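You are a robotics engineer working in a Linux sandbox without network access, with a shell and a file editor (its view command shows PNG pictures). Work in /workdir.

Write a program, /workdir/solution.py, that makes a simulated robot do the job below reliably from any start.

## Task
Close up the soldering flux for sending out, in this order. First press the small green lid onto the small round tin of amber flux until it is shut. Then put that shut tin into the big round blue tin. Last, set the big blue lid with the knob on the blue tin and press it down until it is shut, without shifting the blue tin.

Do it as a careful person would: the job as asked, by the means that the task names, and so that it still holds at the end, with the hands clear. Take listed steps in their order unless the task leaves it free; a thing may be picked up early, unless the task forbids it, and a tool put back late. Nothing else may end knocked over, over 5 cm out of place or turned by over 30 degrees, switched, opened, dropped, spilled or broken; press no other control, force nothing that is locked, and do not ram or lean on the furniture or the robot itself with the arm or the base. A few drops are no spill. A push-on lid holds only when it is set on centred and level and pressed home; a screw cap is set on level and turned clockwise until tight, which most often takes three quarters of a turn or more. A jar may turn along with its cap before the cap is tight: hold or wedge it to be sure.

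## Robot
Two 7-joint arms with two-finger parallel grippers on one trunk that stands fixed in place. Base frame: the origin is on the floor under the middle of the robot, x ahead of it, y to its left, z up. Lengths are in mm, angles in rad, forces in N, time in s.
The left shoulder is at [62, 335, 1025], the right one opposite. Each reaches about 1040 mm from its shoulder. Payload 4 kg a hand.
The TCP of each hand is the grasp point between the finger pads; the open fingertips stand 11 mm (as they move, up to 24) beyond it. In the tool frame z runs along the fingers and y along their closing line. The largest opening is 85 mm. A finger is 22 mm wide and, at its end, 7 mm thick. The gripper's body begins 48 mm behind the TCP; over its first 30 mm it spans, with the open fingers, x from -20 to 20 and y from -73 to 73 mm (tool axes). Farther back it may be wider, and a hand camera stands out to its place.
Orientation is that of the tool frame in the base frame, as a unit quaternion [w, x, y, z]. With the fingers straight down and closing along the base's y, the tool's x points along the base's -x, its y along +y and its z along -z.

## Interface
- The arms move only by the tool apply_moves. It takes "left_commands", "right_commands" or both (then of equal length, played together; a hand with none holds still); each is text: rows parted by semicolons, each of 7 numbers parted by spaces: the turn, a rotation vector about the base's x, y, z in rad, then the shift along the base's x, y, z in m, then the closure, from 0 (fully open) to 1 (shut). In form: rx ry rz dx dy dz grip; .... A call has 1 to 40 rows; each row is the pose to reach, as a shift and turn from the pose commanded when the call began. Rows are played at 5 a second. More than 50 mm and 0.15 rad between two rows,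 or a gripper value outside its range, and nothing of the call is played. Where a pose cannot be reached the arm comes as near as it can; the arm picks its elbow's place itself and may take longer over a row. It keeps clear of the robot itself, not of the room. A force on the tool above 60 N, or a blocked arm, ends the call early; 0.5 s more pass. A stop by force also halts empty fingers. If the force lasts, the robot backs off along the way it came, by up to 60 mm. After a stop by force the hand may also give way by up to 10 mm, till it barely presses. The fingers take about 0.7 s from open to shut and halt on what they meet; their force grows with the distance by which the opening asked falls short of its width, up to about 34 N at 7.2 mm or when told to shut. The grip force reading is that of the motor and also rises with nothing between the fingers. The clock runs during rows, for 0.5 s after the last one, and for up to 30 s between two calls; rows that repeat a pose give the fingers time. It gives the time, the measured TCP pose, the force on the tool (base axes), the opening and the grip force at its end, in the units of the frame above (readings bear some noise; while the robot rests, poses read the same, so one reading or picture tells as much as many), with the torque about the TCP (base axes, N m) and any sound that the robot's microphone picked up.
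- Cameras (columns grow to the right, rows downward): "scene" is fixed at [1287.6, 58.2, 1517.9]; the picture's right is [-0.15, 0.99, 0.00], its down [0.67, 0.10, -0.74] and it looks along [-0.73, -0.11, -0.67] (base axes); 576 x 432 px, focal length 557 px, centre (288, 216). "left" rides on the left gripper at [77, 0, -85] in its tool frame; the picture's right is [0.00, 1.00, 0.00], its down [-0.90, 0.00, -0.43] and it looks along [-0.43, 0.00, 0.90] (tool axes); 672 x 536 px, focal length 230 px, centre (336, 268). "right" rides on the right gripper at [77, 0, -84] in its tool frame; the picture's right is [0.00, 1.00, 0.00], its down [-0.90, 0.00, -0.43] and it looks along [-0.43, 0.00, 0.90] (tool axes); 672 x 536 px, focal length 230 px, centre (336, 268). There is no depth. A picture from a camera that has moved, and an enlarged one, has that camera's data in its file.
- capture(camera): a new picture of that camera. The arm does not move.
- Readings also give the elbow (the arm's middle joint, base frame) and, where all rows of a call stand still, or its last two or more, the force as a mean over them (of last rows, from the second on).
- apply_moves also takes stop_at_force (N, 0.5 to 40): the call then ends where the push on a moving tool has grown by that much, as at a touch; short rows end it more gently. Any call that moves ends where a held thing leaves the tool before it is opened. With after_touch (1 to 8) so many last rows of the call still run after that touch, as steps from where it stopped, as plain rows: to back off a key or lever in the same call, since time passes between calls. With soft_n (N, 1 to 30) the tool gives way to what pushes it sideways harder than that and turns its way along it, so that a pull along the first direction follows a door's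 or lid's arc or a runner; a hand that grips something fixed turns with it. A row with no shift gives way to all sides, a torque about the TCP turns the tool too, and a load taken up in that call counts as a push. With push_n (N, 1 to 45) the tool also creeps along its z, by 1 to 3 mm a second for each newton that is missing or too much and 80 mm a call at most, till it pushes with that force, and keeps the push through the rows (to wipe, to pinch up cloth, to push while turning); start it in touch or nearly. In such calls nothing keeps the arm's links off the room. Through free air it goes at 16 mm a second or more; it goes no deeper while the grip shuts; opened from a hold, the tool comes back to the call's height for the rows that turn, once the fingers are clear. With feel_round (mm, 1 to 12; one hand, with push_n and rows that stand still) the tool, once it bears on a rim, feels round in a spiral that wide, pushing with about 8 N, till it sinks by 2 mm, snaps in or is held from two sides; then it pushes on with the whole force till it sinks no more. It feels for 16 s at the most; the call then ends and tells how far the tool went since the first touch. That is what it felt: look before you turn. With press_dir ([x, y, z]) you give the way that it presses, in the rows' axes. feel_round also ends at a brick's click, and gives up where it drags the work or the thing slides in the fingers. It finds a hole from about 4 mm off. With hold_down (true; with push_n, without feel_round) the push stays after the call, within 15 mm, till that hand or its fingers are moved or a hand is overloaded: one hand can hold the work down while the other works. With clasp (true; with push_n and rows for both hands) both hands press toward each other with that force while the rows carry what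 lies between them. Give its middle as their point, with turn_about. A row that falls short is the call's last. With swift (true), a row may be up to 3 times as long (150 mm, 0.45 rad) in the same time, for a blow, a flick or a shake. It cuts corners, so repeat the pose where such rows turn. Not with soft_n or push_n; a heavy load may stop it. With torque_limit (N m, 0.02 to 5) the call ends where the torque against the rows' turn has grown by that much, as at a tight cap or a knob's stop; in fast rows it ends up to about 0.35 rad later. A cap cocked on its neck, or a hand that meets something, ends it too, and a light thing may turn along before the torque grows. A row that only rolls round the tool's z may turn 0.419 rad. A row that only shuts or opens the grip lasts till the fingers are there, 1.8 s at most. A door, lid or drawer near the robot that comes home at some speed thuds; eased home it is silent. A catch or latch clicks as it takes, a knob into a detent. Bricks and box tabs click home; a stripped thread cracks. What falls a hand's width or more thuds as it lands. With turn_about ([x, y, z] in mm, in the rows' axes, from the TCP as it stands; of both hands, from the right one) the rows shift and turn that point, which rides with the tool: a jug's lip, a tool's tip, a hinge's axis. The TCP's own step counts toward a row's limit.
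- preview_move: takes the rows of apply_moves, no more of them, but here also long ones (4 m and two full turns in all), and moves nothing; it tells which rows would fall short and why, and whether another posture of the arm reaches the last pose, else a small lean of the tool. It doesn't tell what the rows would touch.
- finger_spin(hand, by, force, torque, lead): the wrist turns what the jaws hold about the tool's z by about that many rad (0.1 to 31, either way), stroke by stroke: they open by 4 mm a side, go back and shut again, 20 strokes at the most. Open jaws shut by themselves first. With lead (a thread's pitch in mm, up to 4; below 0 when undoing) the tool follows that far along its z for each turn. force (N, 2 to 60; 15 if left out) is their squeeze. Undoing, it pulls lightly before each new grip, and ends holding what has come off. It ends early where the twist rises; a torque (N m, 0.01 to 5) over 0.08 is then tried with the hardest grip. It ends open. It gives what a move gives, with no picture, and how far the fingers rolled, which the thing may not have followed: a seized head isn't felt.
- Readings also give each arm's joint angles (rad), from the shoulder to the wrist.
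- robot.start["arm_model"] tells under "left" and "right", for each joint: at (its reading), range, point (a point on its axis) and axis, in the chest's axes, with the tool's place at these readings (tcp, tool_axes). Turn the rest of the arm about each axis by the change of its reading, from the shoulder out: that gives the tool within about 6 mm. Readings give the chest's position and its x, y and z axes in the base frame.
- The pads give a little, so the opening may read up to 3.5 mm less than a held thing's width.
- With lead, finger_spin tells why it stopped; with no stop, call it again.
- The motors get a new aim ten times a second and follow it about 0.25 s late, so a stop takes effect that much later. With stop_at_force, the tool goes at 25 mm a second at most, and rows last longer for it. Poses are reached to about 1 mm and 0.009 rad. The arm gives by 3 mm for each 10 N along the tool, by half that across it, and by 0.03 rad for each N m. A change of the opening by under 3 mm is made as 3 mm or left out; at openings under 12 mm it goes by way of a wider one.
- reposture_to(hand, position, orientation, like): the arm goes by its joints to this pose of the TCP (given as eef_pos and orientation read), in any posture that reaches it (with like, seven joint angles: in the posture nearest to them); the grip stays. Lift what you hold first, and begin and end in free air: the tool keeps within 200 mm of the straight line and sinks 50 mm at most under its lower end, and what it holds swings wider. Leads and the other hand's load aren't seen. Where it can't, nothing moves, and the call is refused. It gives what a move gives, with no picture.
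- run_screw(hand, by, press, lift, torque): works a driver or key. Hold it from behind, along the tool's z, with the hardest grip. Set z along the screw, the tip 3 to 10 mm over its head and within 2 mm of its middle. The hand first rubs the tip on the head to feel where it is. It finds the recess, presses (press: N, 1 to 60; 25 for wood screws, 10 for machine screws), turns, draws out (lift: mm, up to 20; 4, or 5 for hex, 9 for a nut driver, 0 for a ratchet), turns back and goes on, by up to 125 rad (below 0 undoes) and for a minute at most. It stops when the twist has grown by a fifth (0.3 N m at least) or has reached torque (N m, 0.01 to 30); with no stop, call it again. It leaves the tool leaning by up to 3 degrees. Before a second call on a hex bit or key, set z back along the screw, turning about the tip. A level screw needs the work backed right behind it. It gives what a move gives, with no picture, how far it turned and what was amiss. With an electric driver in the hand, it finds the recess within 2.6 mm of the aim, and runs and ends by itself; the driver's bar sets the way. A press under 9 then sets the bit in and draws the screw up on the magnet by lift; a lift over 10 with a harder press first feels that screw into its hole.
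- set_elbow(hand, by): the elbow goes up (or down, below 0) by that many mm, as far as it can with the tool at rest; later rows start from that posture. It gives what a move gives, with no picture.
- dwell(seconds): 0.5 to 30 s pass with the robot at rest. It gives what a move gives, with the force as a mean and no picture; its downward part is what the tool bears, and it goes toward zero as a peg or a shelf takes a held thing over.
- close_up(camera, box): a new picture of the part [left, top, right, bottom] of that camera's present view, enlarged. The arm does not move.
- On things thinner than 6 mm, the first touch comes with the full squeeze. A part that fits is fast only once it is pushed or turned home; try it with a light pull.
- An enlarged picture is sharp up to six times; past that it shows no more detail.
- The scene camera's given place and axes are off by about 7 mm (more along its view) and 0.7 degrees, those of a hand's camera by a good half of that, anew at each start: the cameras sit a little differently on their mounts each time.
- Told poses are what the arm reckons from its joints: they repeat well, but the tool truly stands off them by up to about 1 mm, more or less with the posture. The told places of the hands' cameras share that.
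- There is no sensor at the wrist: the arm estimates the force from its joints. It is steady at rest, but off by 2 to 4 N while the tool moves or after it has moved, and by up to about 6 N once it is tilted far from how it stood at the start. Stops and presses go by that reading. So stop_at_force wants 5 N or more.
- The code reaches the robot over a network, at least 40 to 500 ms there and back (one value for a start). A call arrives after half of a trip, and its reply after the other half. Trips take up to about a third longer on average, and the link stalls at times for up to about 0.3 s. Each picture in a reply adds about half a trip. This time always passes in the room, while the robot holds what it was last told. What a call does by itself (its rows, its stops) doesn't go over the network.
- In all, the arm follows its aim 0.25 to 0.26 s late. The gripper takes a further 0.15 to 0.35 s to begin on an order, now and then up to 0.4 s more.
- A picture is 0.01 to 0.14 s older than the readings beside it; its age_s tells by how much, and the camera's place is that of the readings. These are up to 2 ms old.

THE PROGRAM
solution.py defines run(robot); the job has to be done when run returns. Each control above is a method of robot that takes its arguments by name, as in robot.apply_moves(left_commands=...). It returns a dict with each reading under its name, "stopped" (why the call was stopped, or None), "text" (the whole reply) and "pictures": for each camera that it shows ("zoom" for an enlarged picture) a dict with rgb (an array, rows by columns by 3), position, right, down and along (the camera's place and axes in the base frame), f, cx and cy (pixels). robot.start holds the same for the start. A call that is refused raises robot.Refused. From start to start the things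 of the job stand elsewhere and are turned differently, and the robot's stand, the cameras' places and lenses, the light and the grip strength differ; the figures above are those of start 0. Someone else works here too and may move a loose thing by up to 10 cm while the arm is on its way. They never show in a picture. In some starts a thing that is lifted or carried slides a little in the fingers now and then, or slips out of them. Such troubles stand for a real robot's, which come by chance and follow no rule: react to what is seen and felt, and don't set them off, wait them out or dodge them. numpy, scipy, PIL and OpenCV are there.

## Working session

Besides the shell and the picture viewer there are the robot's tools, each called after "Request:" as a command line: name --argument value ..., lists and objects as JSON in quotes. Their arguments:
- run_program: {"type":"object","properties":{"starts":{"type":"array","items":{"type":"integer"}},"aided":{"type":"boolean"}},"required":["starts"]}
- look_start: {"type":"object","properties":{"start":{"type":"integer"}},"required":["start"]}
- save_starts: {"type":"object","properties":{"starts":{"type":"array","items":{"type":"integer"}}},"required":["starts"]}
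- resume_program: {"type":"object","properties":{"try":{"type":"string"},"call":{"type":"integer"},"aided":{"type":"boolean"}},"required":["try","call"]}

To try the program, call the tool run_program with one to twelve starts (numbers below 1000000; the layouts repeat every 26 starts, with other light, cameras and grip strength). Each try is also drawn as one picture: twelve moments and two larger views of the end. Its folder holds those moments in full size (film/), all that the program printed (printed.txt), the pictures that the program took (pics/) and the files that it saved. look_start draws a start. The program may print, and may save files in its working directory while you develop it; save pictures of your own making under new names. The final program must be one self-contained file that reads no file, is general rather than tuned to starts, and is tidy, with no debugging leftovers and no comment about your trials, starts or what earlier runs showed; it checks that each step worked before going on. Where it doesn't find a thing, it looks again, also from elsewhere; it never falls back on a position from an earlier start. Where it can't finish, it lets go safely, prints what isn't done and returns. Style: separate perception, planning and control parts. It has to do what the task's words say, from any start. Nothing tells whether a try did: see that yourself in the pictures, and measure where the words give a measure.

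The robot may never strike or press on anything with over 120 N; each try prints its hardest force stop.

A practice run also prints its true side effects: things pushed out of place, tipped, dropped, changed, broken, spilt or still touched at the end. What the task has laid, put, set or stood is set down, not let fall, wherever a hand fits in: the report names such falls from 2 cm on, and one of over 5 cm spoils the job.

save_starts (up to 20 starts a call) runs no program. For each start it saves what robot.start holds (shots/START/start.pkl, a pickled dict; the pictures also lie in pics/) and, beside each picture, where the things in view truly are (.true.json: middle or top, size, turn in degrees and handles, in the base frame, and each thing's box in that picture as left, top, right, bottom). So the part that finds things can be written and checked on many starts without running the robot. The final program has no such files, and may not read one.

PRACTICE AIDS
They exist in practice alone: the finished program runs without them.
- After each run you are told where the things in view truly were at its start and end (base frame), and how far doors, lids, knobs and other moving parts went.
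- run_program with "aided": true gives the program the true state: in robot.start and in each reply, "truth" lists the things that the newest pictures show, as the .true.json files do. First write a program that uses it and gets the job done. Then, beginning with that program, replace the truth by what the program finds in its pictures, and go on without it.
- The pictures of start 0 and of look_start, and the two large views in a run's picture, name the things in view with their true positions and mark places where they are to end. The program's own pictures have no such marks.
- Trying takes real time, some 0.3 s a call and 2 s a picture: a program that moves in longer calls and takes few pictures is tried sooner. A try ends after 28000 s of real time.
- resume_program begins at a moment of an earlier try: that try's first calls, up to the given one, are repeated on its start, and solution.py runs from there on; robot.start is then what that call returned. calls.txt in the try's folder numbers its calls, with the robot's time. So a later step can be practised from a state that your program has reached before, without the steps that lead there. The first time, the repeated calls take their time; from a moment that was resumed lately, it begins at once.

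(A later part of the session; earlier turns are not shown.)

View /workdir/runs/009_start0/film.png

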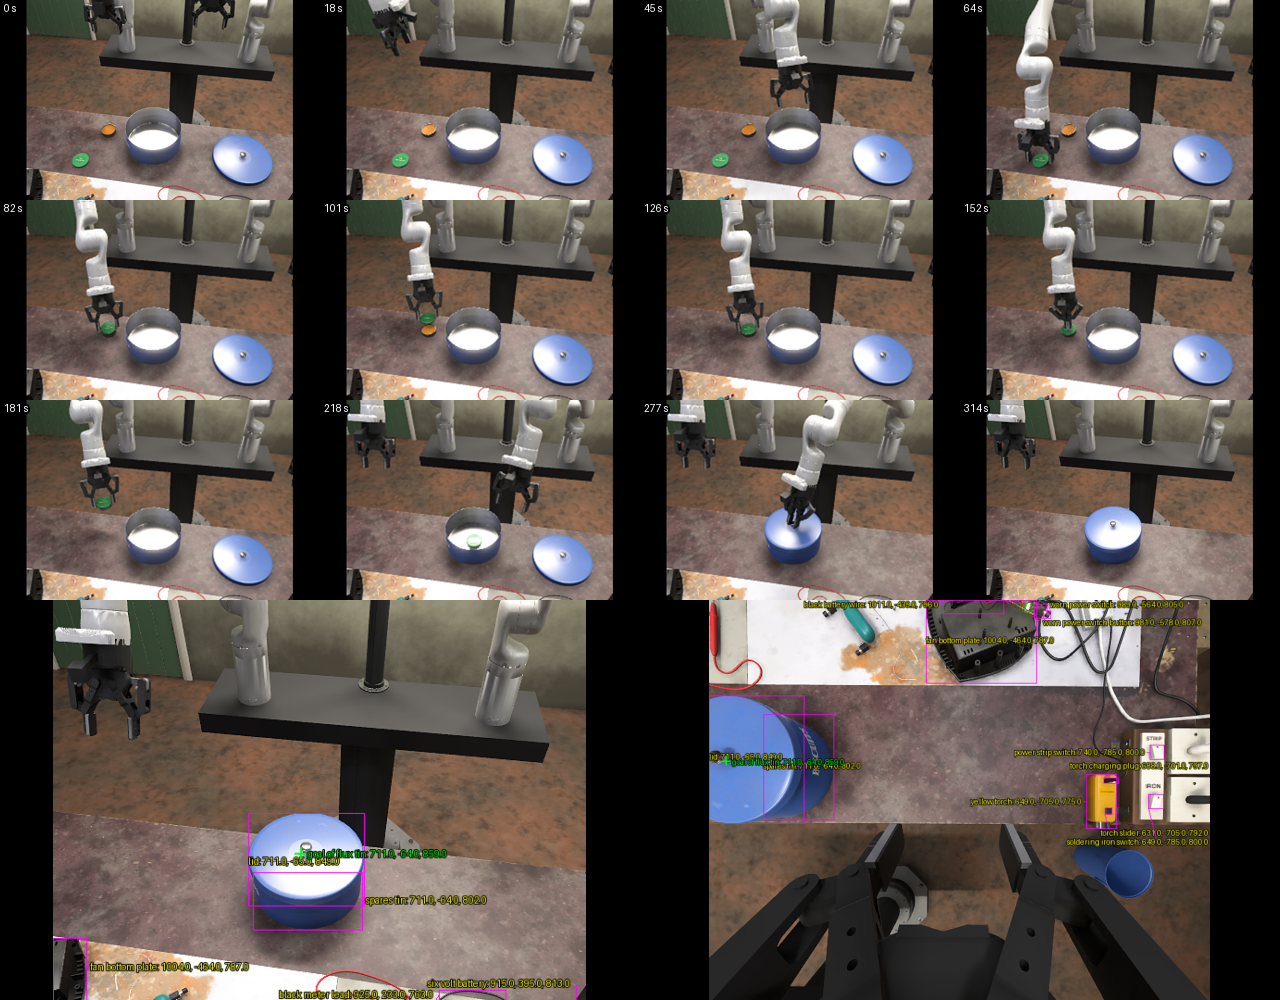

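```bash
cd /workdir && wc -l src/* dev/* && cat src/a_head.py src/b_perception.py
```

```text
   56 src/a_head.py
  266 src/b_perception.py
  114 src/c_planning.py
  147 src/d_control.py
  435 src/e_job.py
   61 dev/base.py
    4 dev/build.sh
   64 dev/cal.py
   25 dev/cal2.py
   53 dev/hook.py
   10 dev/mont.py
   27 dev/t1.py
 1262 total
"""Shut the flux tin, put it into the blue tin, and shut the blue tin.

The right hand handles the small things, the left hand the big lid. Each hand leans
so that its camera looks straight down and its arm reaches far. Every thing is round:
it is located by fitting a circle to its edge in an enlarged hand-camera picture.

Lengths are in mm, forces in N, angles in rad, places in the robot's base frame.
"""
from dataclasses import dataclass

import cv2
import numpy as np
from scipy.optimize import least_squares
from scipy.spatial.transform import Rotation

UP = np.array([0.0, 0.0, 1.0])
BENCH = 760.0                                  # height of the bench top
WORKSPACE = ((480.0, 1000.0), (-620.0, 620.0))  # x and y range that the hands can serve


@dataclass(frozen=True)
class Shape:
    """A round thing, and the circular edge by which it is seen from above."""
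    name: str
    radius: float
    height: float
    edge_radius: float
    edge_height: float
    channel: tuple      # weights of R, G and B in which the edge stands out
    thin_rim: bool      # the edge is a bright line, not the border of a coloured face


SMALL_LID = Shape("green lid", 29.0, 8.0, 28.9, 5.3, (-0.5, 1.0, -0.5), False)
FLUX_TIN = Shape("flux tin", 27.0, 18.0, 26.5, 18.0, (0.0, 0.3, 0.7), True)
BIG_LID = Shape("blue lid", 101.0, 34.0, 100.3, 14.0, (-0.7, -0.3, 1.0), False)
BLUE_TIN = Shape("blue tin", 98.0, 85.0, 97.7, 85.0, (0.4, 0.4, 0.2), True)

SMALL_SEAT = 13.0       # height of a lid's underside above the bench, once it lies on its tin
BIG_SEAT = 72.0
BIG_LID_FACE = 18.0     # height of the big lid's face around the knob
KNOB_WIDTH = 22.0


def unit(vector):
    return vector / np.linalg.norm(vector)


def apart(a, b):
    """Horizontal distance of two points."""
    return float(np.hypot(a[0] - b[0], a[1] - b[1]))


def at_height(point, z):
    return np.array([point[0], point[1], z], float)


# ------------------------------------------------------------------ perception

MIN_SUPPORT = 0.35      # share of an edge that must be seen to believe in a thing


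@dataclass
class Sighting:
    """Where a thing is: the middle of its underside, and its axis."""
    foot: np.ndarray
    axis: np.ndarray
    support: float = 0.0    # share of its edge that was seen

    @property
    def tilt(self):
        return float(np.arccos(np.clip(self.axis[2], -1.0, 1.0)))


class View:
    """A picture with its camera's geometry; mount corrects the camera's told pose."""

    def __init__(self, picture, mount=np.zeros(6)):
        told = np.stack([picture["right"], picture["down"], picture["along"]], axis=1)
        self.rgb = picture["rgb"]
        self.axes = told @ Rotation.from_rotvec(mount[:3]).as_matrix()
        self.origin = picture["position"] + told @ mount[3:]
        self.focal = picture["f"]
        self.centre = np.array([picture["cx"], picture["cy"]])
        self.size = np.array(self.rgb.shape[1::-1])

    def project(self, points):
        local = (points - self.origin) @ self.axes
        return self.centre + self.focal * local[..., :2] / np.maximum(local[..., 2:], 1.0)

    def on_plane(self, pixels, point, normal=UP):
        rays = np.c_[(pixels - self.centre) / self.focal, np.ones(len(pixels))] @ self.axes.T
        return self.origin + rays * ((point - self.origin) @ normal / (rays @ normal))[:, None]

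    def sees(self, points):
        pixels = self.project(points)
        return np.all((pixels > 1) & (pixels < self.size - 1), axis=-1)

    def pixel_size(self, point):
        return max(float((point - self.origin) @ self.axes[:, 2]), 1.0) / self.focal

    def colours(self, points):
        """RGB values at a two-dimensional array of points."""
        pixels = np.clip(self.project(points) - 0.5, -1, 4000).astype(np.float32)
        return cv2.remap(self.rgb.astype(np.float32), pixels[..., 0], pixels[..., 1],
                         cv2.INTER_LINEAR, borderMode=cv2.BORDER_REPLICATE)


def level_grid(x_range, y_range, z, step):
    x, y = np.meshgrid(np.arange(*x_range, step), np.arange(*y_range, step), indexing="ij")
    return np.stack([x, y, np.full(x.shape, z)], axis=-1)


def spokes(axis, count):
    """Unit vectors all round an axis."""
    first = unit(np.cross([0.0, 1.0, 0.0], axis))
    angles = np.linspace(0, 2 * np.pi, count, endpoint=False)[:, None]
    return np.cos(angles) * first + np.sin(angles) * np.cross(axis, first)


def bench_texture(view, grid):
    """The bench's fine pattern as seen from straight above, with shading removed."""
    grey = view.colours(grid).mean(axis=-1)
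    detail = cv2.GaussianBlur(grey, (0, 0), 1.0) - cv2.GaussianBlur(grey, (0, 0), 5.0)
    detail /= np.sqrt(cv2.GaussianBlur(detail ** 2, (0, 0), 8.0)) + 0.5
    return np.clip(128 + 45 * detail * view.sees(grid), 0, 255).astype(np.uint8)


def matching_spots(first, second, limit):
    """Pairs of (row, column) at which two textures agree, up to limit cells apart."""
    window = (25, 25)
    corners = cv2.goodFeaturesToTrack(first, 500, 0.05, 12, blockSize=9)
    if corners is None:
        return np.zeros((0, 2, 2))
    tracked, _, _ = cv2.calcOpticalFlowPyrLK(first, second, corners, None,
                                             winSize=window, maxLevel=2)
    pairs = []
    for a, b in zip(corners[:, 0].tolist(), tracked[:, 0].tolist()):
        if apart(a, b) < limit:
            patches = cv2.getRectSubPix(first, window, a), cv2.getRectSubPix(second, window, b)
            if cv2.matchTemplate(*patches, cv2.TM_CCOEFF_NORMED)[0, 0] > 0.75:
                pairs.append((a[::-1], b[::-1]))
    return np.array(pairs).reshape(-1, 2, 2)


def calibrate_mount(pictures):
    """How a hand camera truly sits (turn, shift), from views of the bench; None if unsure."""
    mount = np.zeros(6)
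    x, y, _ = np.mean([picture["position"] for picture in pictures], axis=0)
    grid = level_grid((x - 250, x + 250), (y - 350, y + 350), BENCH, 1.0)
    for limit in (25.0, 3.0):
        views = [View(picture, mount) for picture in pictures]
        textures = [bench_texture(view, grid) for view in views]
        matches = []
        for j in range(len(views)):
            for i in range(j):
                cells = matching_spots(textures[i], textures[j], limit)
                spots = grid[0, 0] + np.pad(cells, ((0, 0), (0, 0), (0, 1)))
                matches.append((i, j, views[i].project(spots[:, 0]), views[j].project(spots[:, 1])))
        if sum(len(match[2]) for match in matches) < 100:
            return None

        def misfit(trial):
            tried = [View(picture, trial) for picture in pictures]
            return np.concatenate([tried[j].project(tried[i].on_plane(a, BENCH * UP)) - b
                                   for i, j, a, b in matches]).ravel()

        for scale in (1.5, 0.25):
            mount = least_squares(misfit, mount, loss="cauchy", f_scale=scale,
                                  x_scale=[0.01] * 3 + [1.0] * 3).x
    plausible = np.linalg.norm(mount[:3]) < 0.05 and np.linalg.norm(mount[3:]) < 20
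    return mount if plausible and np.median(np.abs(misfit(mount))) < 0.5 else None


def has_its_colour(view, shape, foot):
    """Whether the inside of a circle is coloured like that thing."""
    shares = np.linspace(0.25, 0.92, 8)[:, None, None]
    points = foot + shape.edge_height * UP + shape.edge_radius * shares * spokes(UP, 36)
    red, green, blue = view.colours(points)[view.sees(points)].T + 10
    if len(red) < 80:
        return False
    greenish = np.mean((green > 1.15 * red) & (green > 1.1 * blue))
    bluish = np.mean((blue > 1.4 * red) & (blue > 1.15 * green))
    amber = np.mean((red > 1.08 * green) & (green > 1.08 * blue) & (red > 1.3 * blue))
    glaring = np.mean((red > 225) & (red >= blue - 3))
    return {SMALL_LID: greenish > 0.3,
            FLUX_TIN: amber > 0.3 or (amber + glaring > 0.6 and greenish < 0.1),
            BIG_LID: bluish > 0.35,
            BLUE_TIN: bluish < 0.5}[shape]


def candidates(view, shape, level, region=WORKSPACE):
    """Likely feet of a thing that stands on that level, best first."""
    step = min(shape.radius / 20, 2.0)
    pad = shape.edge_radius + 3 * step
    grid = level_grid(*[(low - pad, high + pad) for low, high in region],
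                      level + shape.edge_height, step / 2)
    image = cv2.GaussianBlur(view.colours(grid), (0, 0), 1.0)
    slope = cv2.Sobel(image, -1, 0, 1) + 1j * cv2.Sobel(image, -1, 1, 0)
    direction = (slope ** 2).sum(axis=-1) / ((np.abs(slope) ** 2).sum(axis=-1) + 2500)
    direction *= view.sees(grid)
    span = np.arange(-int(2 * pad / step), int(2 * pad / step) + 1) * step / 2
    offset = span[:, None] + 1j * span[None, :]
    ring = np.exp(-0.5 * ((np.abs(offset) - shape.edge_radius) / (0.7 * step)) ** 2)
    kernel = ring * np.exp(2j * np.angle(offset)) / ring.sum()
    score = sum(cv2.filter2D(part(direction).astype(np.float32), -1, part(kernel),
                             borderType=cv2.BORDER_CONSTANT) for part in (np.real, np.imag))
    for k, (low, high) in enumerate(region):
        score[(grid[..., k] < low) | (grid[..., k] > high)] = 0
    peaks = np.argwhere((score > 0.12) & (score == cv2.dilate(score, np.ones((15, 15)))))
    peaks = sorted(map(tuple, peaks), key=lambda cell: -score[cell])[:30]
    found = [Sighting(at_height(grid[cell], level), UP, float(score[cell])) for cell in peaks]
    return [sighting for sighting in found if has_its_colour(view, shape, sighting.foot)]


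def edge_pixels(view, shape, middle, axis, width, count):
    """The clearest edge point on each spoke, within that width of the expected circle."""
    step = view.pixel_size(middle) / 2
    reach = int(width / step) + 2
    radii = shape.edge_radius + step * np.arange(-reach - 12, reach + 13)
    outward = spokes(axis, count)
    points = middle + outward[:, None] * radii[:, None]
    profile = view.colours(points) @ np.float32(shape.channel)
    profile = cv2.GaussianBlur(profile, (9, 3), sigmaX=1.5, sigmaY=0.7)
    if shape.thin_rim:
        gap = int(np.clip(0.9 / step, 4, 10))
        inner, outer = np.roll(profile, gap, axis=1), np.roll(profile, -gap, axis=1)
        response = profile - (inner + outer) / 2
        strength = profile - np.maximum(inner, outer)
    else:
        response = strength = np.roll(profile, 3, axis=1) - np.roll(profile, -3, axis=1)
    rows = np.arange(count)
    best = 12 + np.argmax(np.where(strength > 5, response, 0)[:, 12:-12], axis=1)
    before, peak, after = (response[rows, best + k] for k in (-1, 0, 1))
    good = (strength[rows, best] > 5) & (peak >= before) & (peak > after)
    good &= view.sees(points[rows, best])
    shift = 0.5 * (before - after)[good] / (before - 2 * peak + after)[good]
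    return view.project(middle + outward[good] * (radii[best[good]] + step * shift)[:, None])


def fit_edge(view, shape, guess, free):
    """Refine a sighting by the thing's edge: its place (free = 3), or its tilt too (5)."""
    count, width = 240, 4.0
    middle, axis = guess.foot + shape.edge_height * guess.axis, guess.axis
    values = np.r_[middle, axis[:2] / axis[2]]
    pixel = view.pixel_size(middle)
    tolerance = 0.12 + 0.6 * pixel

    def circle(trial):
        full = np.r_[trial, values[len(trial):]]
        return full[:3], unit(np.r_[full[3:], 1.0])

    def misfit(trial):
        centre, normal = circle(trial)
        radial = view.on_plane(pixels, centre, normal) - centre
        return np.linalg.norm(radial, axis=1) - shape.edge_radius

    for band in (width, width / 2, max(width / 4, 3 * pixel)):
        pixels = edge_pixels(view, shape, *circle(values), band, count)
        if len(pixels) < count / 8:
            return Sighting(guess.foot, guess.axis, 0.0)
        for scale in (band / 3, tolerance):
            values[:free] = least_squares(misfit, values[:free], loss="cauchy", f_scale=scale,
                                          x_scale=[1, 1, 3, 0.1, 0.1][:free], max_nfev=40).x
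    middle, axis = circle(values)
    support = np.sum(np.abs(misfit(values)) < 1.5 * tolerance) / count
    return Sighting(middle - shape.edge_height * axis, axis, float(support))


def measure(view, shape, guess):
    """Fit a thing's edge: level, unless a tilted circle suits the picture clearly better."""
    level = fit_edge(view, shape, Sighting(guess.foot, UP), free=3)
    start = level if level.support > 0.3 else guess
    tilted = fit_edge(view, shape, start, free=5)
    clearly = tilted.tilt > 0.03 and tilted.support > level.support + 0.08
    return tilted if clearly else level


def find(view, shape, levels, region):
    """The best-supported sighting of a thing near one of these levels, or None."""
    options = [option for level in levels for option in candidates(view, shape, level, region)[:3]]
    fits = [measure(view, shape, option) for option in options]
    fits = [fit for fit in fits
            if fit.support > MIN_SUPPORT and min(levels) - 6 < fit.foot[2] < max(levels) + 10]
    return max(fits, key=lambda fit: fit.support, default=None)


class Camera:
    """Takes the pictures of one camera and finds things in them."""

    def __init__(self, robot, name):
        self.robot, self.name = robot, name
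        self.mount = np.zeros(6)
        self.frame = View(robot.start["pictures"][name])

    def picture(self):
        return self.robot.capture(camera=self.name)["pictures"][self.name]

    def view(self):
        return View(self.picture(), self.mount)

    def enlarged(self, view, shape, sighting):
        """A new picture of the part of the view that holds the thing."""
        rim = sighting.foot + shape.edge_height * UP + (shape.radius + 10) * spokes(UP, 24)
        pixels = np.clip(view.project(rim), 0, view.size)
        low, high = pixels.min(axis=0), pixels.max(axis=0)
        half = view.size / 2 * max(np.max((high - low) / view.size), 1 / 6)
        middle = np.clip((low + high) / 2, half, view.size - half)
        box = [int(round(value)) for value in (*(middle - half), *(middle + half))]
        return View(self.robot.close_up(camera=self.name, box=box)["pictures"]["zoom"], self.mount)

    def sharpen(self, view, shape, sighting):
        """Measure a thing again in an enlarged picture; None if its edge isn't there."""
        fit = measure(self.enlarged(view, shape, sighting), shape, sighting)
        return fit if fit.support > MIN_SUPPORT else None


def region_round(point, span):
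    """The part of the workspace within a span of a point."""
    return [(max(low, value - span), min(high, value + span))
            for (low, high), value in zip(WORKSPACE, point)]
```

```bash
cd /workdir && cat src/c_planning.py src/d_control.py
```

```text
# -------------------------------------------------------------------- planning

LEANS = np.radians([25, 31, 37])    # the first is preferred; the others reach farther
CAMERA_AHEAD = 34.0                 # of the TCP, at the preferred lean
SAFE_HEIGHT = BENCH + 160.0         # a TCP this high passes over the shut blue tin


def ahead(heading):
    return np.array([np.cos(heading), np.sin(heading), 0.0])


def orientation(heading, lean=LEANS[0]):
    """Fingers down and leaning toward the heading, closing across it, camera in front."""
    z = np.sin(lean) * ahead(heading) - np.cos(lean) * UP
    x = np.cos(lean) * ahead(heading) + np.sin(lean) * UP
    return Rotation.from_matrix(np.stack([x, np.cross(z, x), z], axis=1))


def heading_of(rotation):
    across = rotation.apply([0.0, 1.0, 0.0])
    return float(np.arctan2(across[0], -across[1]))


def lean_of(rotation):
    return float(np.arcsin(rotation.apply([1.0, 0.0, 0.0])[2]))


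def finger_length(opening):
    """How far the fingertips stand beyond the TCP; they swing out as they close."""
    return np.sqrt(57.5 ** 2 - (opening / 2 - 5.5) ** 2) - 33.0


def fingertip(rotation, opening):
    """From the TCP to the middle between the lowest edges of the leaning fingers."""
    return rotation.apply([-11.0, 0.0, finger_length(opening)])


def hand_points(opening):
    """Points that fill the hand's outline, in the tool frame."""
    pad = opening / 2
    boxes = [((-11, 11), (pad, pad + 8), (0, finger_length(opening))),      # fingertip
             ((-12, 12), (pad, pad + 16), (-20, 0)),                        # finger
             ((-20, 20), (15, min(pad + 30, 73)), (-48, -20)),              # links
             ((-20, 20), (0, 73), (-80, -48)),                              # knuckles
             ((-42, 42), (0, 45), (-190, -70)),                             # body
             ((42, 97), (0, 22), (-115, -72))]                              # camera
    half = np.vstack([np.stack(np.meshgrid(*[np.linspace(a, b, int((b - a) / 9) + 2)
                                             for a, b in box]), axis=-1).reshape(-1, 3)
                      for box in boxes])
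    return np.vstack([half, half * [1, -1, 1]])


def clearance(points, obstacles):
    """Least distance from points to the obstacles, a {shape: sighting}; the blue tin is hollow."""
    least = np.inf
    for shape, sighting in obstacles.items():
        beside = np.linalg.norm(points[:, :2] - sighting.foot[:2], axis=1) - shape.radius
        beside = np.abs(beside) if shape is BLUE_TIN else np.maximum(beside, 0)
        above = np.maximum(points[:, 2] - sighting.foot[2] - shape.height, 0)
        least = min(least, np.hypot(beside, above).min())
    return least


class Reach:
    """What one arm can reach, from the robot's model of it."""

    def __init__(self, start, side):
        model = start["arm_model"][side]
        _, shoulder, _, elbow, _, wrist, _ = np.array(model["point"])
        self.shoulder = shoulder + start["chest position"]
        self.length = np.linalg.norm(elbow - shoulder) + np.linalg.norm(wrist - elbow)
        self.hand = np.linalg.norm(model["tcp"] - wrist)
        # The way round the vertical that takes the last joint away from its nearer end.
        self.roll_sense = -np.sign(model["axis"][6][2] * model["at"][6])

    def outward(self, point):
        return float(np.arctan2(point[1] - self.shoulder[1], point[0] - self.shoulder[0]))

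    def spare(self, tcp, rotation):
        wrist = tcp - rotation.apply([0.0, 0.0, self.hand])
        return self.length - np.linalg.norm(wrist - self.shoulder)

    def choose(self, stops, opening, obstacles, leans=LEANS, wish=None):
        """The orientation with room and reach to spare at all stops; None if there is none.

        stops(rotation) gives the TCP places that the hand takes with that orientation.
        """
        outline = hand_points(opening)
        outward = self.outward(stops(orientation(0.0))[0])
        best, least = None, np.inf
        for rank, lean in enumerate(leans):
            for heading in outward + np.radians(np.arange(-100, 101, 5)):
                rotation = orientation(heading, lean)
                places, turned = stops(rotation), rotation.apply(outline)
                spare = min(self.spare(place, rotation) for place in places)
                room = min(clearance(place + turned, obstacles) for place in places)
                off = heading - outward if wish is None else 3 * np.sin(heading - wish)
                cost = (rank + off ** 2 + (max(20 - spare, 0) / 8) ** 2
                        + (max(22 - room, 0) / 8) ** 2)
                if spare > 3 and room > 3 and cost < least:
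                    best, least = rotation, cost
        return best


def way_is_clear(start, goal, opening, load, obstacles):
    """Whether the hand and its load (points in the tool frame) pass on the straight way."""
    (p0, r0), (p1, r1) = start, goal
    outline = np.vstack([hand_points(opening), load])
    turn = (r1 * r0.inv()).as_rotvec()
    return all(clearance(p0 + share * (p1 - p0)
                         + (Rotation.from_rotvec(share * turn) * r0).apply(outline), obstacles) > 6
               for share in np.linspace(0, 1, 25))


# --------------------------------------------------------------------- control

FULL_OPENING = 85.0
TOUCH_FORCE = 6.0
PRESS_FORCES = (10, 17, 24, 31, 38, 45)
PRESS_SLANT = 0.3   # the loaded arm gives way forward by this share of its give in height


class Setback(Exception):
    """A step went wrong; a fresh look and another attempt may mend it."""


class Readings:
    """The robot's newest readings, and the snaps heard so far."""

    def __init__(self, robot):
        self.values = robot.start
        self.snaps = 0

    def update(self, reply):
        self.values = reply
        self.snaps += any(line.startswith("heard") and ("snap" in line or "click" in line)
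                          for line in reply["text"].splitlines())


class Arm:
    """Moves one hand, and keeps track of the pose that it was last told to take."""

    def __init__(self, robot, side, readings):
        self.robot, self.side, self.readings = robot, side, readings
        self.camera = Camera(robot, side)
        self.reach = Reach(robot.start, side)
        self.asked_opening = FULL_OPENING
        self.aim, self.aim_rotation = self.position, self.rotation

    def reading(self, name):
        return self.readings.values[f"{self.side}_{name}"]

    @property
    def position(self):
        return np.array(self.reading("eef_pos"), float)

    @property
    def rotation(self):
        w, x, y, z = self.reading("orientation")
        return Rotation.from_quat([x, y, z, w])

    @property
    def force(self):
        return np.array(self.reading("contact_force"), float)

    @property
    def opening(self):
        return float(self.reading("gripper_width"))

    def play(self, shares, shift=np.zeros(3), turn=np.zeros(3), **options):
        """Play one row for each share of a shift and turn; returns why it stopped, or None."""
        closure = 1 - self.asked_opening / FULL_OPENING
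        rows = ";".join(" ".join(f"{value:.5f}" for value in (*share * turn, *share * shift / 1000,
                                                              closure)) for share in shares)
        reply = self.robot.apply_moves(**{f"{self.side}_commands": rows}, **options)
        self.readings.update(reply)
        self.aim = self.aim + shares[-1] * shift
        self.aim_rotation = Rotation.from_rotvec(shares[-1] * turn) * self.aim_rotation
        if reply["stopped"] or "out of reach" in reply["text"]:
            self.forget_aim()
            return reply["stopped"] or "out of reach"
        return None

    def forget_aim(self):
        self.aim, self.aim_rotation = self.position, self.rotation

    def move(self, place, rotation=None, pace=30.0):
        """Go straight to a pose through free air, easing in and out; pace is in mm a row."""
        shift = place - self.aim
        turn = np.zeros(3) if rotation is None else (rotation * self.aim_rotation.inv()).as_rotvec()
        steps = max(np.linalg.norm(shift) / pace, np.linalg.norm(turn) / (0.004 * pace))
        count = int(np.ceil(np.pi / 2 * steps)) + 1
        if count > 39:
            self.move(self.aim + shift / 2, Rotation.from_rotvec(turn / 2) * self.aim_rotation, pace)
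            self.move(place, rotation, pace)
            return
        shares = (1 - np.cos(np.pi * np.minimum(np.arange(1, count + 2) / count, 1))) / 2
        stop = self.play(shares, shift, turn)
        if stop:
            raise Setback(f"the {self.side} hand was stopped on its way ({stop})")

    def rise_to(self, z, pace=30.0):
        if self.aim[2] < z - 1:
            self.move(at_height(self.aim, z), pace=pace)

    def set_opening(self, opening):
        if opening != self.asked_opening:
            self.asked_opening = opening
            self.play([0.0] * 5)

    def lower_until_touch(self, z, pace=2.5):
        """Sink toward a height; returns whether something was touched on the way."""
        start, rotation = self.aim, self.aim_rotation
        drop = start[2] - z
        count = int(np.clip(np.ceil(drop / pace), 2, 37))
        shares = np.minimum(np.arange(1, count + 3) / count, 1)
        stop = self.play(shares, -drop * UP, stop_at_force=TOUCH_FORCE)
        if stop and "force on the tool changed" not in stop:
            raise Setback(f"the {self.side} hand was stopped on its way down ({stop})")
        if stop:
            self.aim, self.aim_rotation = at_height(start, self.position[2]), rotation
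        return bool(stop)

    def line_up(self, point, target):
        """Sink till a point of the tool frame is at the target, more finely than one move does.

        The arm ignores shifts under a millimetre, so each correction rides on a step down.
        """
        def error():
            return target - self.position - self.rotation.apply(point)

        for _ in range(4):
            for gap in (2.5, 0.0):
                shift = error() * [0.7, 0.7, 1.0] + gap * UP
                self.move(self.aim + shift, pace=4.0)
            if np.hypot(*error()[:2]) < 0.3:
                break
            self.move(self.aim + 5 * UP, pace=4.0)

    def press(self, enough):
        """From a touch, press straight down harder and harder till enough(force), then ease off.

        Sideways force is steered away at each stage, so that the work is not shifted.
        """
        direction = unit(-UP - PRESS_SLANT * ahead(heading_of(self.rotation)))
        options = {"press_dir": direction.round(4).tolist()}
        ramp = np.minimum(np.arange(1, 8) / 3, 1)
        idle = self.force

        def push(force):
            sideways = np.clip(0.3 * (self.force - idle), -2.5, 2.5) * [1, 1, 0]
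            return self.play(ramp, sideways, push_n=force, **options)

        for force in PRESS_FORCES:
            if push(force) or enough(force):
                break
        push(2)
        self.play(ramp, 12 * UP)
        self.forget_aim()
```

```bash
cd /workdir && cat src/e_job.py dev/hook.py dev/build.sh
```

```text
# ------------------------------------------------------------------------- job

ATTEMPTS = 8
SMALL_OPENING = 69.0    # of the fingers round the small lid
KNOB_OPENING = 46.0


@dataclass
class Load:
    """A lid in the hand: its foot and axis in the tool frame, and where it was taken from."""
    shape: Shape
    foot: np.ndarray
    axis: np.ndarray
    source: np.ndarray
    below: float        # how far what hangs under it (the shut tin) reaches down

    def outline(self):
        return self.foot - self.below * self.axis + self.shape.radius * spokes(self.axis, 48)


class Worker:
    """One arm's skills: looking for things, taking them, setting them on and pressing them."""

    def __init__(self, robot, side, readings, known):
        self.arm = Arm(robot, side, readings)
        self.camera = self.arm.camera
        self.scene = Camera(robot, "scene")
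        self.known = known      # the newest sighting of each thing, shared by both arms
        self.load = None

    # ---- moving about

    def obstacles(self, *ignored):
        return {shape: seen for shape, seen in self.known.items() if shape not in ignored}

    def get_ready(self):
        """Roll the hand round so that its camera is in front, beside its own shoulder."""
        arm = self.arm
        home = self.home()
        halfway = heading_of(arm.rotation) + arm.reach.roll_sense * np.pi / 2
        arm.move((arm.aim + home) / 2, orientation(halfway, LEANS[0] / 2))
        arm.move(home, orientation(0.0))

    def home(self):
        return np.array([620.0, 1.25 * self.arm.reach.shoulder[1], BENCH + 250])

    def withdraw(self):
        self.arm.rise_to(SAFE_HEIGHT)
        self.arm.move(self.home(), orientation(0.0))

    def travel(self, place, rotation, *ignored):
        """Go to a pose: at the height of the higher end if that way is clear, else over all."""
        arm = self.arm
        load = self.load.outline() if self.load else np.zeros((0, 3))
        pace = 18.0 if self.load else 30.0
        obstacles = self.obstacles(*ignored, self.load.shape if self.load else None)
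        for z in np.arange(max(arm.aim[2], place[2]), BENCH + 300, 8.0):
            if way_is_clear((at_height(arm.aim, z), arm.aim_rotation),
                            (at_height(place, z), rotation), arm.opening, load, obstacles):
                arm.rise_to(z, pace)
                break
        arm.move(at_height(place, max(arm.aim[2], place[2])), rotation, pace)
        if arm.aim[2] > place[2] + 1:
            arm.move(place, pace=pace)

    def hover(self, point, z=SAFE_HEIGHT):
        """Bring the camera over a point, or as near as the arm reaches."""
        reach = self.arm.reach
        heading = reach.outward(point)
        rotation = orientation(heading)
        place = at_height(point - CAMERA_AHEAD * ahead(heading), z)
        while reach.spare(place, rotation) < 15:
            place -= 10 * ahead(heading)
        self.arm.rise_to(SAFE_HEIGHT)
        self.arm.move(place, rotation)

    # ---- looking

    def calibrate(self, point):
        """Find how the hand's camera sits, from views of the bench round a point."""
        arm = self.arm
        heading = arm.reach.outward(point)
        place = at_height(point, BENCH + 180)
        while arm.reach.spare(place, orientation(heading)) < 70:
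            place -= 10 * ahead(heading)
        pictures = []
        for side in (1, -1):
            for across, roll in ((50, 1.0), (50, 0.0), (-50, 0.0), (-50, -1.0)):
                shifted = place + side * across * np.cross(UP, ahead(heading))
                arm.move(shifted, orientation(heading) * Rotation.from_rotvec([0, 0, side * roll]))
                pictures.append(self.camera.picture())
            mount = calibrate_mount(pictures)
            if mount is not None:
                self.camera.mount = mount
                return
        raise Setback(f"the {arm.side} camera could not be calibrated")

    def look(self, shape, levels=(BENCH,), span=230.0):
        """Look for a thing from where the hand is; None if it is not seen."""
        view = self.camera.view()
        sighting = find(view, shape, levels, region_round(view.origin, span))
        sighting = sighting and self.camera.sharpen(view, shape, sighting)
        if sighting:
            self.known[shape] = sighting
        if shape is not BLUE_TIN and BLUE_TIN in self.known:
            tin = find(view, BLUE_TIN, (BENCH,), region_round(self.known[BLUE_TIN].foot, 130))
            if tin and tin.support > 0.45 and apart(tin.foot, self.known[BLUE_TIN].foot) > 4:
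                self.known[BLUE_TIN] = tin
        return sighting

    def places_to_look(self, shape, levels):
        """Where it was last seen, then where the room's camera suggests, then all along."""
        if shape in self.known:
            yield self.known.pop(shape).foot, SAFE_HEIGHT
        self.withdraw()
        view = self.scene.view()
        hints = [hint for level in levels for hint in candidates(view, shape, level)[:2]]
        for hint in sorted(hints, key=lambda hint: -hint.support)[:3]:
            yield hint.foot, SAFE_HEIGHT
        side = np.sign(self.arm.reach.shoulder[1])
        for x, y in ((650, 450), (800, 300), (650, 200), (750, 50), (620, -50)):
            yield np.array([x, side * y, BENCH]), BENCH + 230

    def search(self, shape, levels=(BENCH,)):
        """Find a thing, with an empty hand."""
        for point, z in self.places_to_look(shape, levels):
            self.hover(point, z)
            sighting = self.look(shape, levels, span=300.0)
            if sighting:
                return sighting
        raise Setback(f"the {shape.name} was not found")

    def check_load(self):
        """Measure how the lid lies in the fingers now."""
        arm, load = self.arm, self.load
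        view = self.camera.view()
        guess = Sighting(arm.position + arm.rotation.apply(load.foot), arm.rotation.apply(load.axis))
        seen = self.camera.sharpen(view, load.shape, guess)
        if seen is None:
            levels = guess.foot[2] - np.array([0.0, 8.0])
            seen = find(view, load.shape, levels, region_round(guess.foot, 25))
            seen = seen and self.camera.sharpen(view, load.shape, seen)
        if seen is None or not self.grips():
            raise Setback(f"the {load.shape.name} is not in the fingers as it should be")
        load.foot = arm.rotation.inv().apply(seen.foot - arm.position)
        load.axis = arm.rotation.inv().apply(seen.axis)

    def grips(self):
        width = KNOB_WIDTH if self.load.shape is BIG_LID else 2 * SMALL_LID.radius
        return width - 6 < self.arm.opening < width + 3

    # ---- handling

    def approach(self, shape, levels, tip_at, opening, ignored):
        """Come to rest just over a thing, following it if it has been moved.

        tip_at(sighting, rotation) tells where the fingertips are to go; returns the sighting.
        """
        arm = self.arm
        sighting = self.look(shape, levels) or self.search(shape, levels)
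        arm.set_opening(opening)
        for _ in range(4):
            def stops(rotation):
                place = tip_at(sighting, rotation) - fingertip(rotation, opening)
                return [place, at_height(place, place[2] + 45)]

            wish = np.arctan2(sighting.axis[1], sighting.axis[0]) if sighting.tilt > 0.1 else None
            rotation = arm.reach.choose(stops, opening, self.obstacles(shape, *ignored), wish=wish)
            if rotation is None:
                raise Setback(f"the hand cannot get at the {shape.name}")
            self.travel(stops(rotation)[1], rotation)
            expected = sighting
            sighting = self.look(shape, levels) or self.search(shape, levels)
            if apart(stops(rotation)[1], arm.position) < 4 and apart(sighting.foot, expected.foot) < 4:
                place = stops(rotation)[0]
                arm.move(at_height(place, sighting.foot[2] + shape.height + 8
                                   - fingertip(rotation, opening)[2]), rotation, pace=15.0)
                return sighting
        raise Setback(f"the {shape.name} does not stay in place")

    def take(self, shape, levels, ignored=()):
        """Grip a lid (the small one by its rim, the big one by its knob) as low as it goes."""
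        arm = self.arm
        opening, width = ((KNOB_OPENING, KNOB_WIDTH) if shape is BIG_LID
                          else (SMALL_OPENING, 2 * shape.radius))

        def tip_at(sighting, rotation):
            if shape is BIG_LID:
                tip, back = sighting.foot + BIG_LID_FACE * sighting.axis, 4.5
            else:
                tip = at_height(sighting.foot + 4 * sighting.axis, BENCH)
                back = 2.5 + 0.2 * (sighting.foot[2] - BENCH)
            return tip - back * ahead(heading_of(rotation))

        sighting = self.approach(shape, levels, tip_at, opening, ignored)
        rotation = arm.aim_rotation
        floor = (tip_at(sighting, rotation) - fingertip(rotation, opening))[2]
        if not arm.lower_until_touch(floor - 12) or abs(arm.position[2] - floor) > 4:
            raise Setback(f"the fingers did not come down round the {shape.name}")
        growth = (fingertip(rotation, opening) - fingertip(rotation, width))[2]
        arm.move(arm.aim + (growth + 0.3) * UP)
        arm.set_opening(max(width - 12, 0.0))
        inverse = arm.rotation.inv()
        below = sighting.foot[2] - BENCH if shape is SMALL_LID and sighting.tilt < 0.05 else 0.0
        self.load = Load(shape, inverse.apply(sighting.foot - arm.position),
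                         inverse.apply(sighting.axis), sighting.foot, below)
        self.check_load()
        del self.known[shape]
        return sighting

    def load_place(self, foot, rotation):
        """The TCP place that puts the held lid's foot at a point."""
        return foot - rotation.apply(self.load.foot)

    def level_lean(self):
        """The lean at which the held lid is level."""
        return float(np.arctan2(self.load.axis[0], -self.load.axis[2]))

    def carry_pose(self, feet, ignored):
        """An orientation in which the held lid is level at all places feet(rotation)."""
        rotation = self.arm.reach.choose(
            lambda rotation: [self.load_place(foot, rotation) for foot in feet(rotation)],
            SMALL_OPENING, self.obstacles(self.load.shape, *ignored), leans=[self.level_lean()])
        if rotation is None:
            raise Setback(f"the {self.load.shape.name} cannot be brought there level")
        return rotation

    def let_go(self):
        """Open the fingers and lift them off."""
        arm, load = self.arm, self.load
        if load:
            foot = arm.position + arm.rotation.apply(load.foot)
            self.known[load.shape] = Sighting(at_height(foot, max(foot[2], BENCH)), UP)
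            arm.set_opening(KNOB_OPENING if load.shape is BIG_LID else SMALL_OPENING)
            self.load = None
        arm.rise_to(arm.aim[2] + 45)

    def set_on(self, tin_shape, seat, aside):
        """Set the held lid on its tin, centred and level, and let go.

        aside(rotation) leads from the tin to where the lid does not hide it from the camera.
        """
        arm, load = self.arm, self.load
        rim = BENCH + tin_shape.height
        for _ in range(5):
            tin = self.known[tin_shape]
            over = at_height(tin.foot, rim + 9)
            rotation = self.carry_pose(lambda rotation: [at_height(over, BENCH + seat), over,
                                                         over + aside(rotation)], [tin_shape])
            self.travel(self.load_place(over + aside(rotation), rotation), rotation)
            seen = self.look(tin_shape)
            if seen is None:
                raise Setback(f"the {tin_shape.name} is no longer where it was")
            if apart(seen.foot, tin.foot) > 12:
                continue
            over = at_height(seen.foot, rim + 9)
            arm.move(self.load_place(over, rotation), pace=18.0)
            self.check_load()
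            if abs(self.level_lean() - lean_of(rotation)) > 0.025:
                continue
            arm.line_up(load.foot, at_height(over, rim + 2.5))
            seated = self.load_place(at_height(over, BENCH + seat), rotation)[2]
            touched = arm.lower_until_touch(seated - 10, pace=1.2)
            if touched and abs(arm.position[2] - seated) < 2.5:
                self.let_go()
                return
            arm.rise_to(self.load_place(over, rotation)[2], pace=10.0)
        raise Setback(f"the {load.shape.name} did not go onto the {tin_shape.name}")

    def press_home(self, shape, level, snaps, ignored):
        """Press a lid's middle with shut fingers; returns whether it has snapped since snaps."""
        arm = self.arm

        def tip_at(sighting, _):
            return sighting.foot + shape.height * UP

        sighting = self.approach(shape, (level,), tip_at, 0.0, ignored)
        top = (tip_at(sighting, None) - fingertip(arm.aim_rotation, 0.0))[2]
        if not arm.lower_until_touch(top - 12) or abs(arm.position[2] - top) > 4:
            raise Setback(f"the fingers did not come down on the {shape.name}")
        arm.press(lambda force: force > 20 and arm.readings.snaps > snaps)
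        arm.rise_to(top + 45)
        return arm.readings.snaps > snaps

    def recover(self):
        """After a setback: set down what is still held where it came from, and rise."""
        arm, load = self.arm, self.load
        arm.play([0.0] * 2)
        if load and self.grips():
            rotation = arm.aim_rotation
            place = self.load_place(load.source, rotation)
            try:
                self.travel(place + 15 * UP, rotation)
                arm.lower_until_touch(place[2] - 25)
            except Setback:
                pass
        self.let_go()
        arm.rise_to(SAFE_HEIGHT)


def lies_at(sighting, level):
    return abs(sighting.foot[2] - level) < 3.0 and sighting.tilt < 0.06


class Job:
    """The three steps, each tried till it is seen to have worked."""

    def __init__(self, robot):
        self.robot = robot
        self.readings = Readings(robot)
        self.known = {}
        self.right = Worker(robot, "right", self.readings, self.known)
        self.left = Worker(robot, "left", self.readings, self.known)
        self.flux_shut = self.flux_packed = self.blue_shut = False

    def prepare(self):
        view = View(self.robot.start["pictures"]["scene"])
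        for shape in (SMALL_LID, FLUX_TIN, BLUE_TIN, BIG_LID):
            hints = candidates(view, shape, BENCH)
            if hints:
                self.known[shape] = hints[0]
        self.left.get_ready()
        self.right.get_ready()

    def shut_flux_tin(self):
        hand = self.right
        levels, seat = (BENCH, BENCH + SMALL_SEAT), BENCH + SMALL_SEAT
        snaps = self.readings.snaps
        lid = hand.look(SMALL_LID, levels) or hand.search(SMALL_LID, levels)
        if not lies_at(lid, seat):
            hand.look(FLUX_TIN) or hand.search(FLUX_TIN)
            hand.take(SMALL_LID, levels)
            hand.set_on(FLUX_TIN, SMALL_SEAT, lambda rotation: -45 * ahead(heading_of(rotation)))
            lid = hand.look(SMALL_LID, levels) or hand.search(SMALL_LID, levels)
            if not lies_at(lid, seat):
                raise Setback("the green lid does not lie level on the flux tin")
        self.known.pop(FLUX_TIN, None)
        if not hand.press_home(SMALL_LID, seat, snaps, ()):
            print("No snap was heard from the green lid; lifting it will show whether it holds.")
        self.flux_shut = True

    def pack_flux_tin(self):
        hand, arm = self.right, self.right.arm
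        lid = hand.take(SMALL_LID, (BENCH, BENCH + SMALL_SEAT))
        arm.rise_to(arm.aim[2] + 14, pace=8.0)
        rotation = arm.aim_rotation
        hand.travel(arm.aim - 45 * ahead(heading_of(rotation)), rotation)
        if not lies_at(lid, BENCH + SMALL_SEAT) or hand.look(FLUX_TIN):
            self.flux_shut = False
            raise Setback("the flux tin did not come up with its lid")
        for _ in range(4):
            tin = self.known[BLUE_TIN]
            inside = at_height(tin.foot, BENCH + SMALL_SEAT) + 8 * ahead(arm.reach.outward(tin.foot))
            over = inside + (BLUE_TIN.height + 14) * UP
            rotation = hand.carry_pose(lambda _: [inside, over], ())
            hand.travel(hand.load_place(over, rotation), rotation)
            seen = hand.look(BLUE_TIN)
            if seen is None:
                raise Setback("the blue tin is no longer where it was")
            if apart(seen.foot, tin.foot) < 4:
                break
        else:
            raise Setback("the blue tin does not stay in place")
        hand.check_load()
        floor = hand.load_place(inside, rotation)[2]
        if not arm.lower_until_touch(floor - 14, pace=4.5) or abs(arm.position[2] - floor) > 7:
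            raise Setback("the flux tin did not come down on the blue tin's floor")
        hand.let_go()
        arm.rise_to(SAFE_HEIGHT)
        lid = hand.look(SMALL_LID, (BENCH + SMALL_SEAT,))
        if not (lid and lies_at(lid, BENCH + SMALL_SEAT) and apart(lid.foot, seen.foot) < 65):
            raise Setback("the flux tin does not stand in the blue tin")
        del self.known[SMALL_LID]
        self.flux_packed = True

    def shut_blue_tin(self):
        hand = self.left
        levels, seat = (BENCH, BENCH + BIG_SEAT), BENCH + BIG_SEAT
        snaps = self.readings.snaps
        lid = hand.search(BIG_LID, levels)
        if not lies_at(lid, seat):
            hand.take(BIG_LID, levels)
            back = unit(at_height(lid.foot - self.known[BLUE_TIN].foot, 0.0))
            hand.set_on(BLUE_TIN, BIG_SEAT, lambda _: 140 * back)
            lid = hand.look(BIG_LID, levels) or hand.search(BIG_LID, levels)
            if not lies_at(lid, seat):
                raise Setback("the blue lid does not lie level on the blue tin")
        if not hand.press_home(BIG_LID, seat, snaps, (BLUE_TIN,)):
            raise Setback("the blue lid did not snap shut")
        lid = hand.look(BIG_LID, (seat,))
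        if not (lid and lies_at(lid, seat)):
            raise Setback("the blue lid is not level after pressing")
        self.blue_shut = True

    def persist(self, worker, step, done):
        """Repeat a step till done(); returns whether that came about."""
        for _ in range(ATTEMPTS):
            try:
                step()
            except (Setback, self.robot.Refused) as setback:
                print(f"Setback: {setback}.")
                worker.recover()
            if done():
                return True
        return False

    def run(self):
        self.prepare()
        middle = self.known[BLUE_TIN].foot if BLUE_TIN in self.known else np.array([700.0, 0.0, BENCH])
        self.right.calibrate(middle - [0, 260, 0])
        self.right.look(BLUE_TIN, span=350.0) or self.right.search(BLUE_TIN)

        def flux_steps():
            if not self.flux_shut:
                self.shut_flux_tin()
            self.pack_flux_tin()

        packed = self.persist(self.right, flux_steps, lambda: self.flux_packed)
        self.right.withdraw()
        if packed:
            self.left.calibrate(middle + [0, 160, 0])
            self.persist(self.left, self.shut_blue_tin, lambda: self.blue_shut)
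            self.left.withdraw()


def run(robot):
    job = Job(robot)
    try:
        job.run()
    except (Setback, robot.Refused) as setback:
        print(f"Gave up: {setback}.")
    undone = [text for done, text in ((job.flux_shut, "shutting the flux tin"),
                                      (job.flux_packed, "putting it into the blue tin"),
                                      (job.blue_shut, "shutting the blue tin")) if not done]
    print("Not done: " + ", ".join(undone) + "." if undone else "All three steps are done.")


# ---- development logging (not part of the final program)
import sys as _sys, pickle as _pickle, inspect as _inspect
np.set_printoptions(precision=2, suppress=True, linewidth=220)
_LOG = open('log.txt', 'w'); _TRUE = {}; _SEEN = []
_N = {'green lid': 'flux tin lid', 'flux tin': 'flux tin', 'blue lid': 'lid', 'blue tin': 'spares tin'}
def _log(*a): print(*a, file=_LOG, flush=True)
def _who():
    return '<'.join([f.function for f in _inspect.stack(0)[2:9] if f.function not in ('play', 'w', 'call', '<lambda>', 'persist', 'run', '_run', 'flux_steps')][:3])
class _Spy:
    def __init__(s, robot): s._r = robot; s.n = 0; s.start = robot.start; s.Refused = robot.Refused; s.note(robot.start)
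    def note(s, r):
        for t in r.get('truth') or []:
            if t['name'] in _N.values():
                old = _TRUE.get(t['name'])
                _TRUE[t['name']] = t
    def __getattr__(s, name):
        def call(**kw):
            r = getattr(s._r, name)(**kw); s.n += 1; s.note(r)
            if name == 'apply_moves':
                n = 'left' if 'left_commands' in kw else 'right'
                ex = [l[:110] for l in r['text'].split('\n') if not l.startswith(('left_', 'right_', 'chest', 'time_s', 'left joints allow', 'right joints allow', 'stops so far'))]
                ex = ['touch' if 'force on the tool changed' in l else l for l in ex]
                _log('#%d t%.0f' % (s.n, r['time_s']), _who(), n[0], r[n + '_eef_pos'], 'F', r[n + '_contact_force'], 'w', r[n + '_gripper_width'], 'j', np.round(r[n + '_joint angles'], 1).tolist()[3:], kw.get('push_n', ''), ex or '')
            return r
        return call
_sharpen = Camera.sharpen; _enl = Camera.enlarged
def _e(self, view, shape, sighting):
    v = _enl(self, view, shape, sighting); self._v = v
    return v
def _s(self, view, shape, sighting):
    r = _sharpen(self, view, shape, sighting); t = _TRUE.get(_N[shape.name])
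    tr = None if t is None else np.r_[t['centre'][:2], t['centre'][2] - shape.height / 2]
    _SEEN.append(dict(shape=shape.name, view=self._v.__dict__, wide=view.__dict__, guess=(sighting.foot, sighting.axis), true=t, who=_who(), n=self.robot.n))
    _log('   see', _who(), shape.name, 'NONE' if r is None else '%s tilt %.1f sup %.2f' % (r.foot, np.degrees(r.tilt), r.support), '' if t is None or r is None else 'err %s truetilt %s' % (r.foot - tr, t['tilt']))
    return r
Camera.sharpen = _s; Camera.enlarged = _e
_cal = calibrate_mount
def calibrate_mount(p):
    m = _cal(p); _log('   mount', None if m is None else (np.degrees(m[:3]), m[3:])); return m
_lu = Arm.line_up
def _l(self, point, target):
    _lu(self, point, target); _log('   lined up err', self.position + self.rotation.apply(point) - target)
Arm.line_up = _l
_print = print
def print(*a, **k):
    _print(*a, **k)
    if 'file' not in k: _print('>>>', *a, file=_LOG, flush=True)
_run = run
def run(robot):
    try: _run(_Spy(robot))
    finally: _pickle.dump(_SEEN, open('seen.pkl', 'wb'))
#!/bin/bash
cd /workdir; cat src/[a-e]_*.py > solution.py
if [ "$1" != final ]; then cat dev/hook.py >> solution.py; fi
python3 -c "import ast;ast.parse(open('solution.py').read())" && wc -l solution.py
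```

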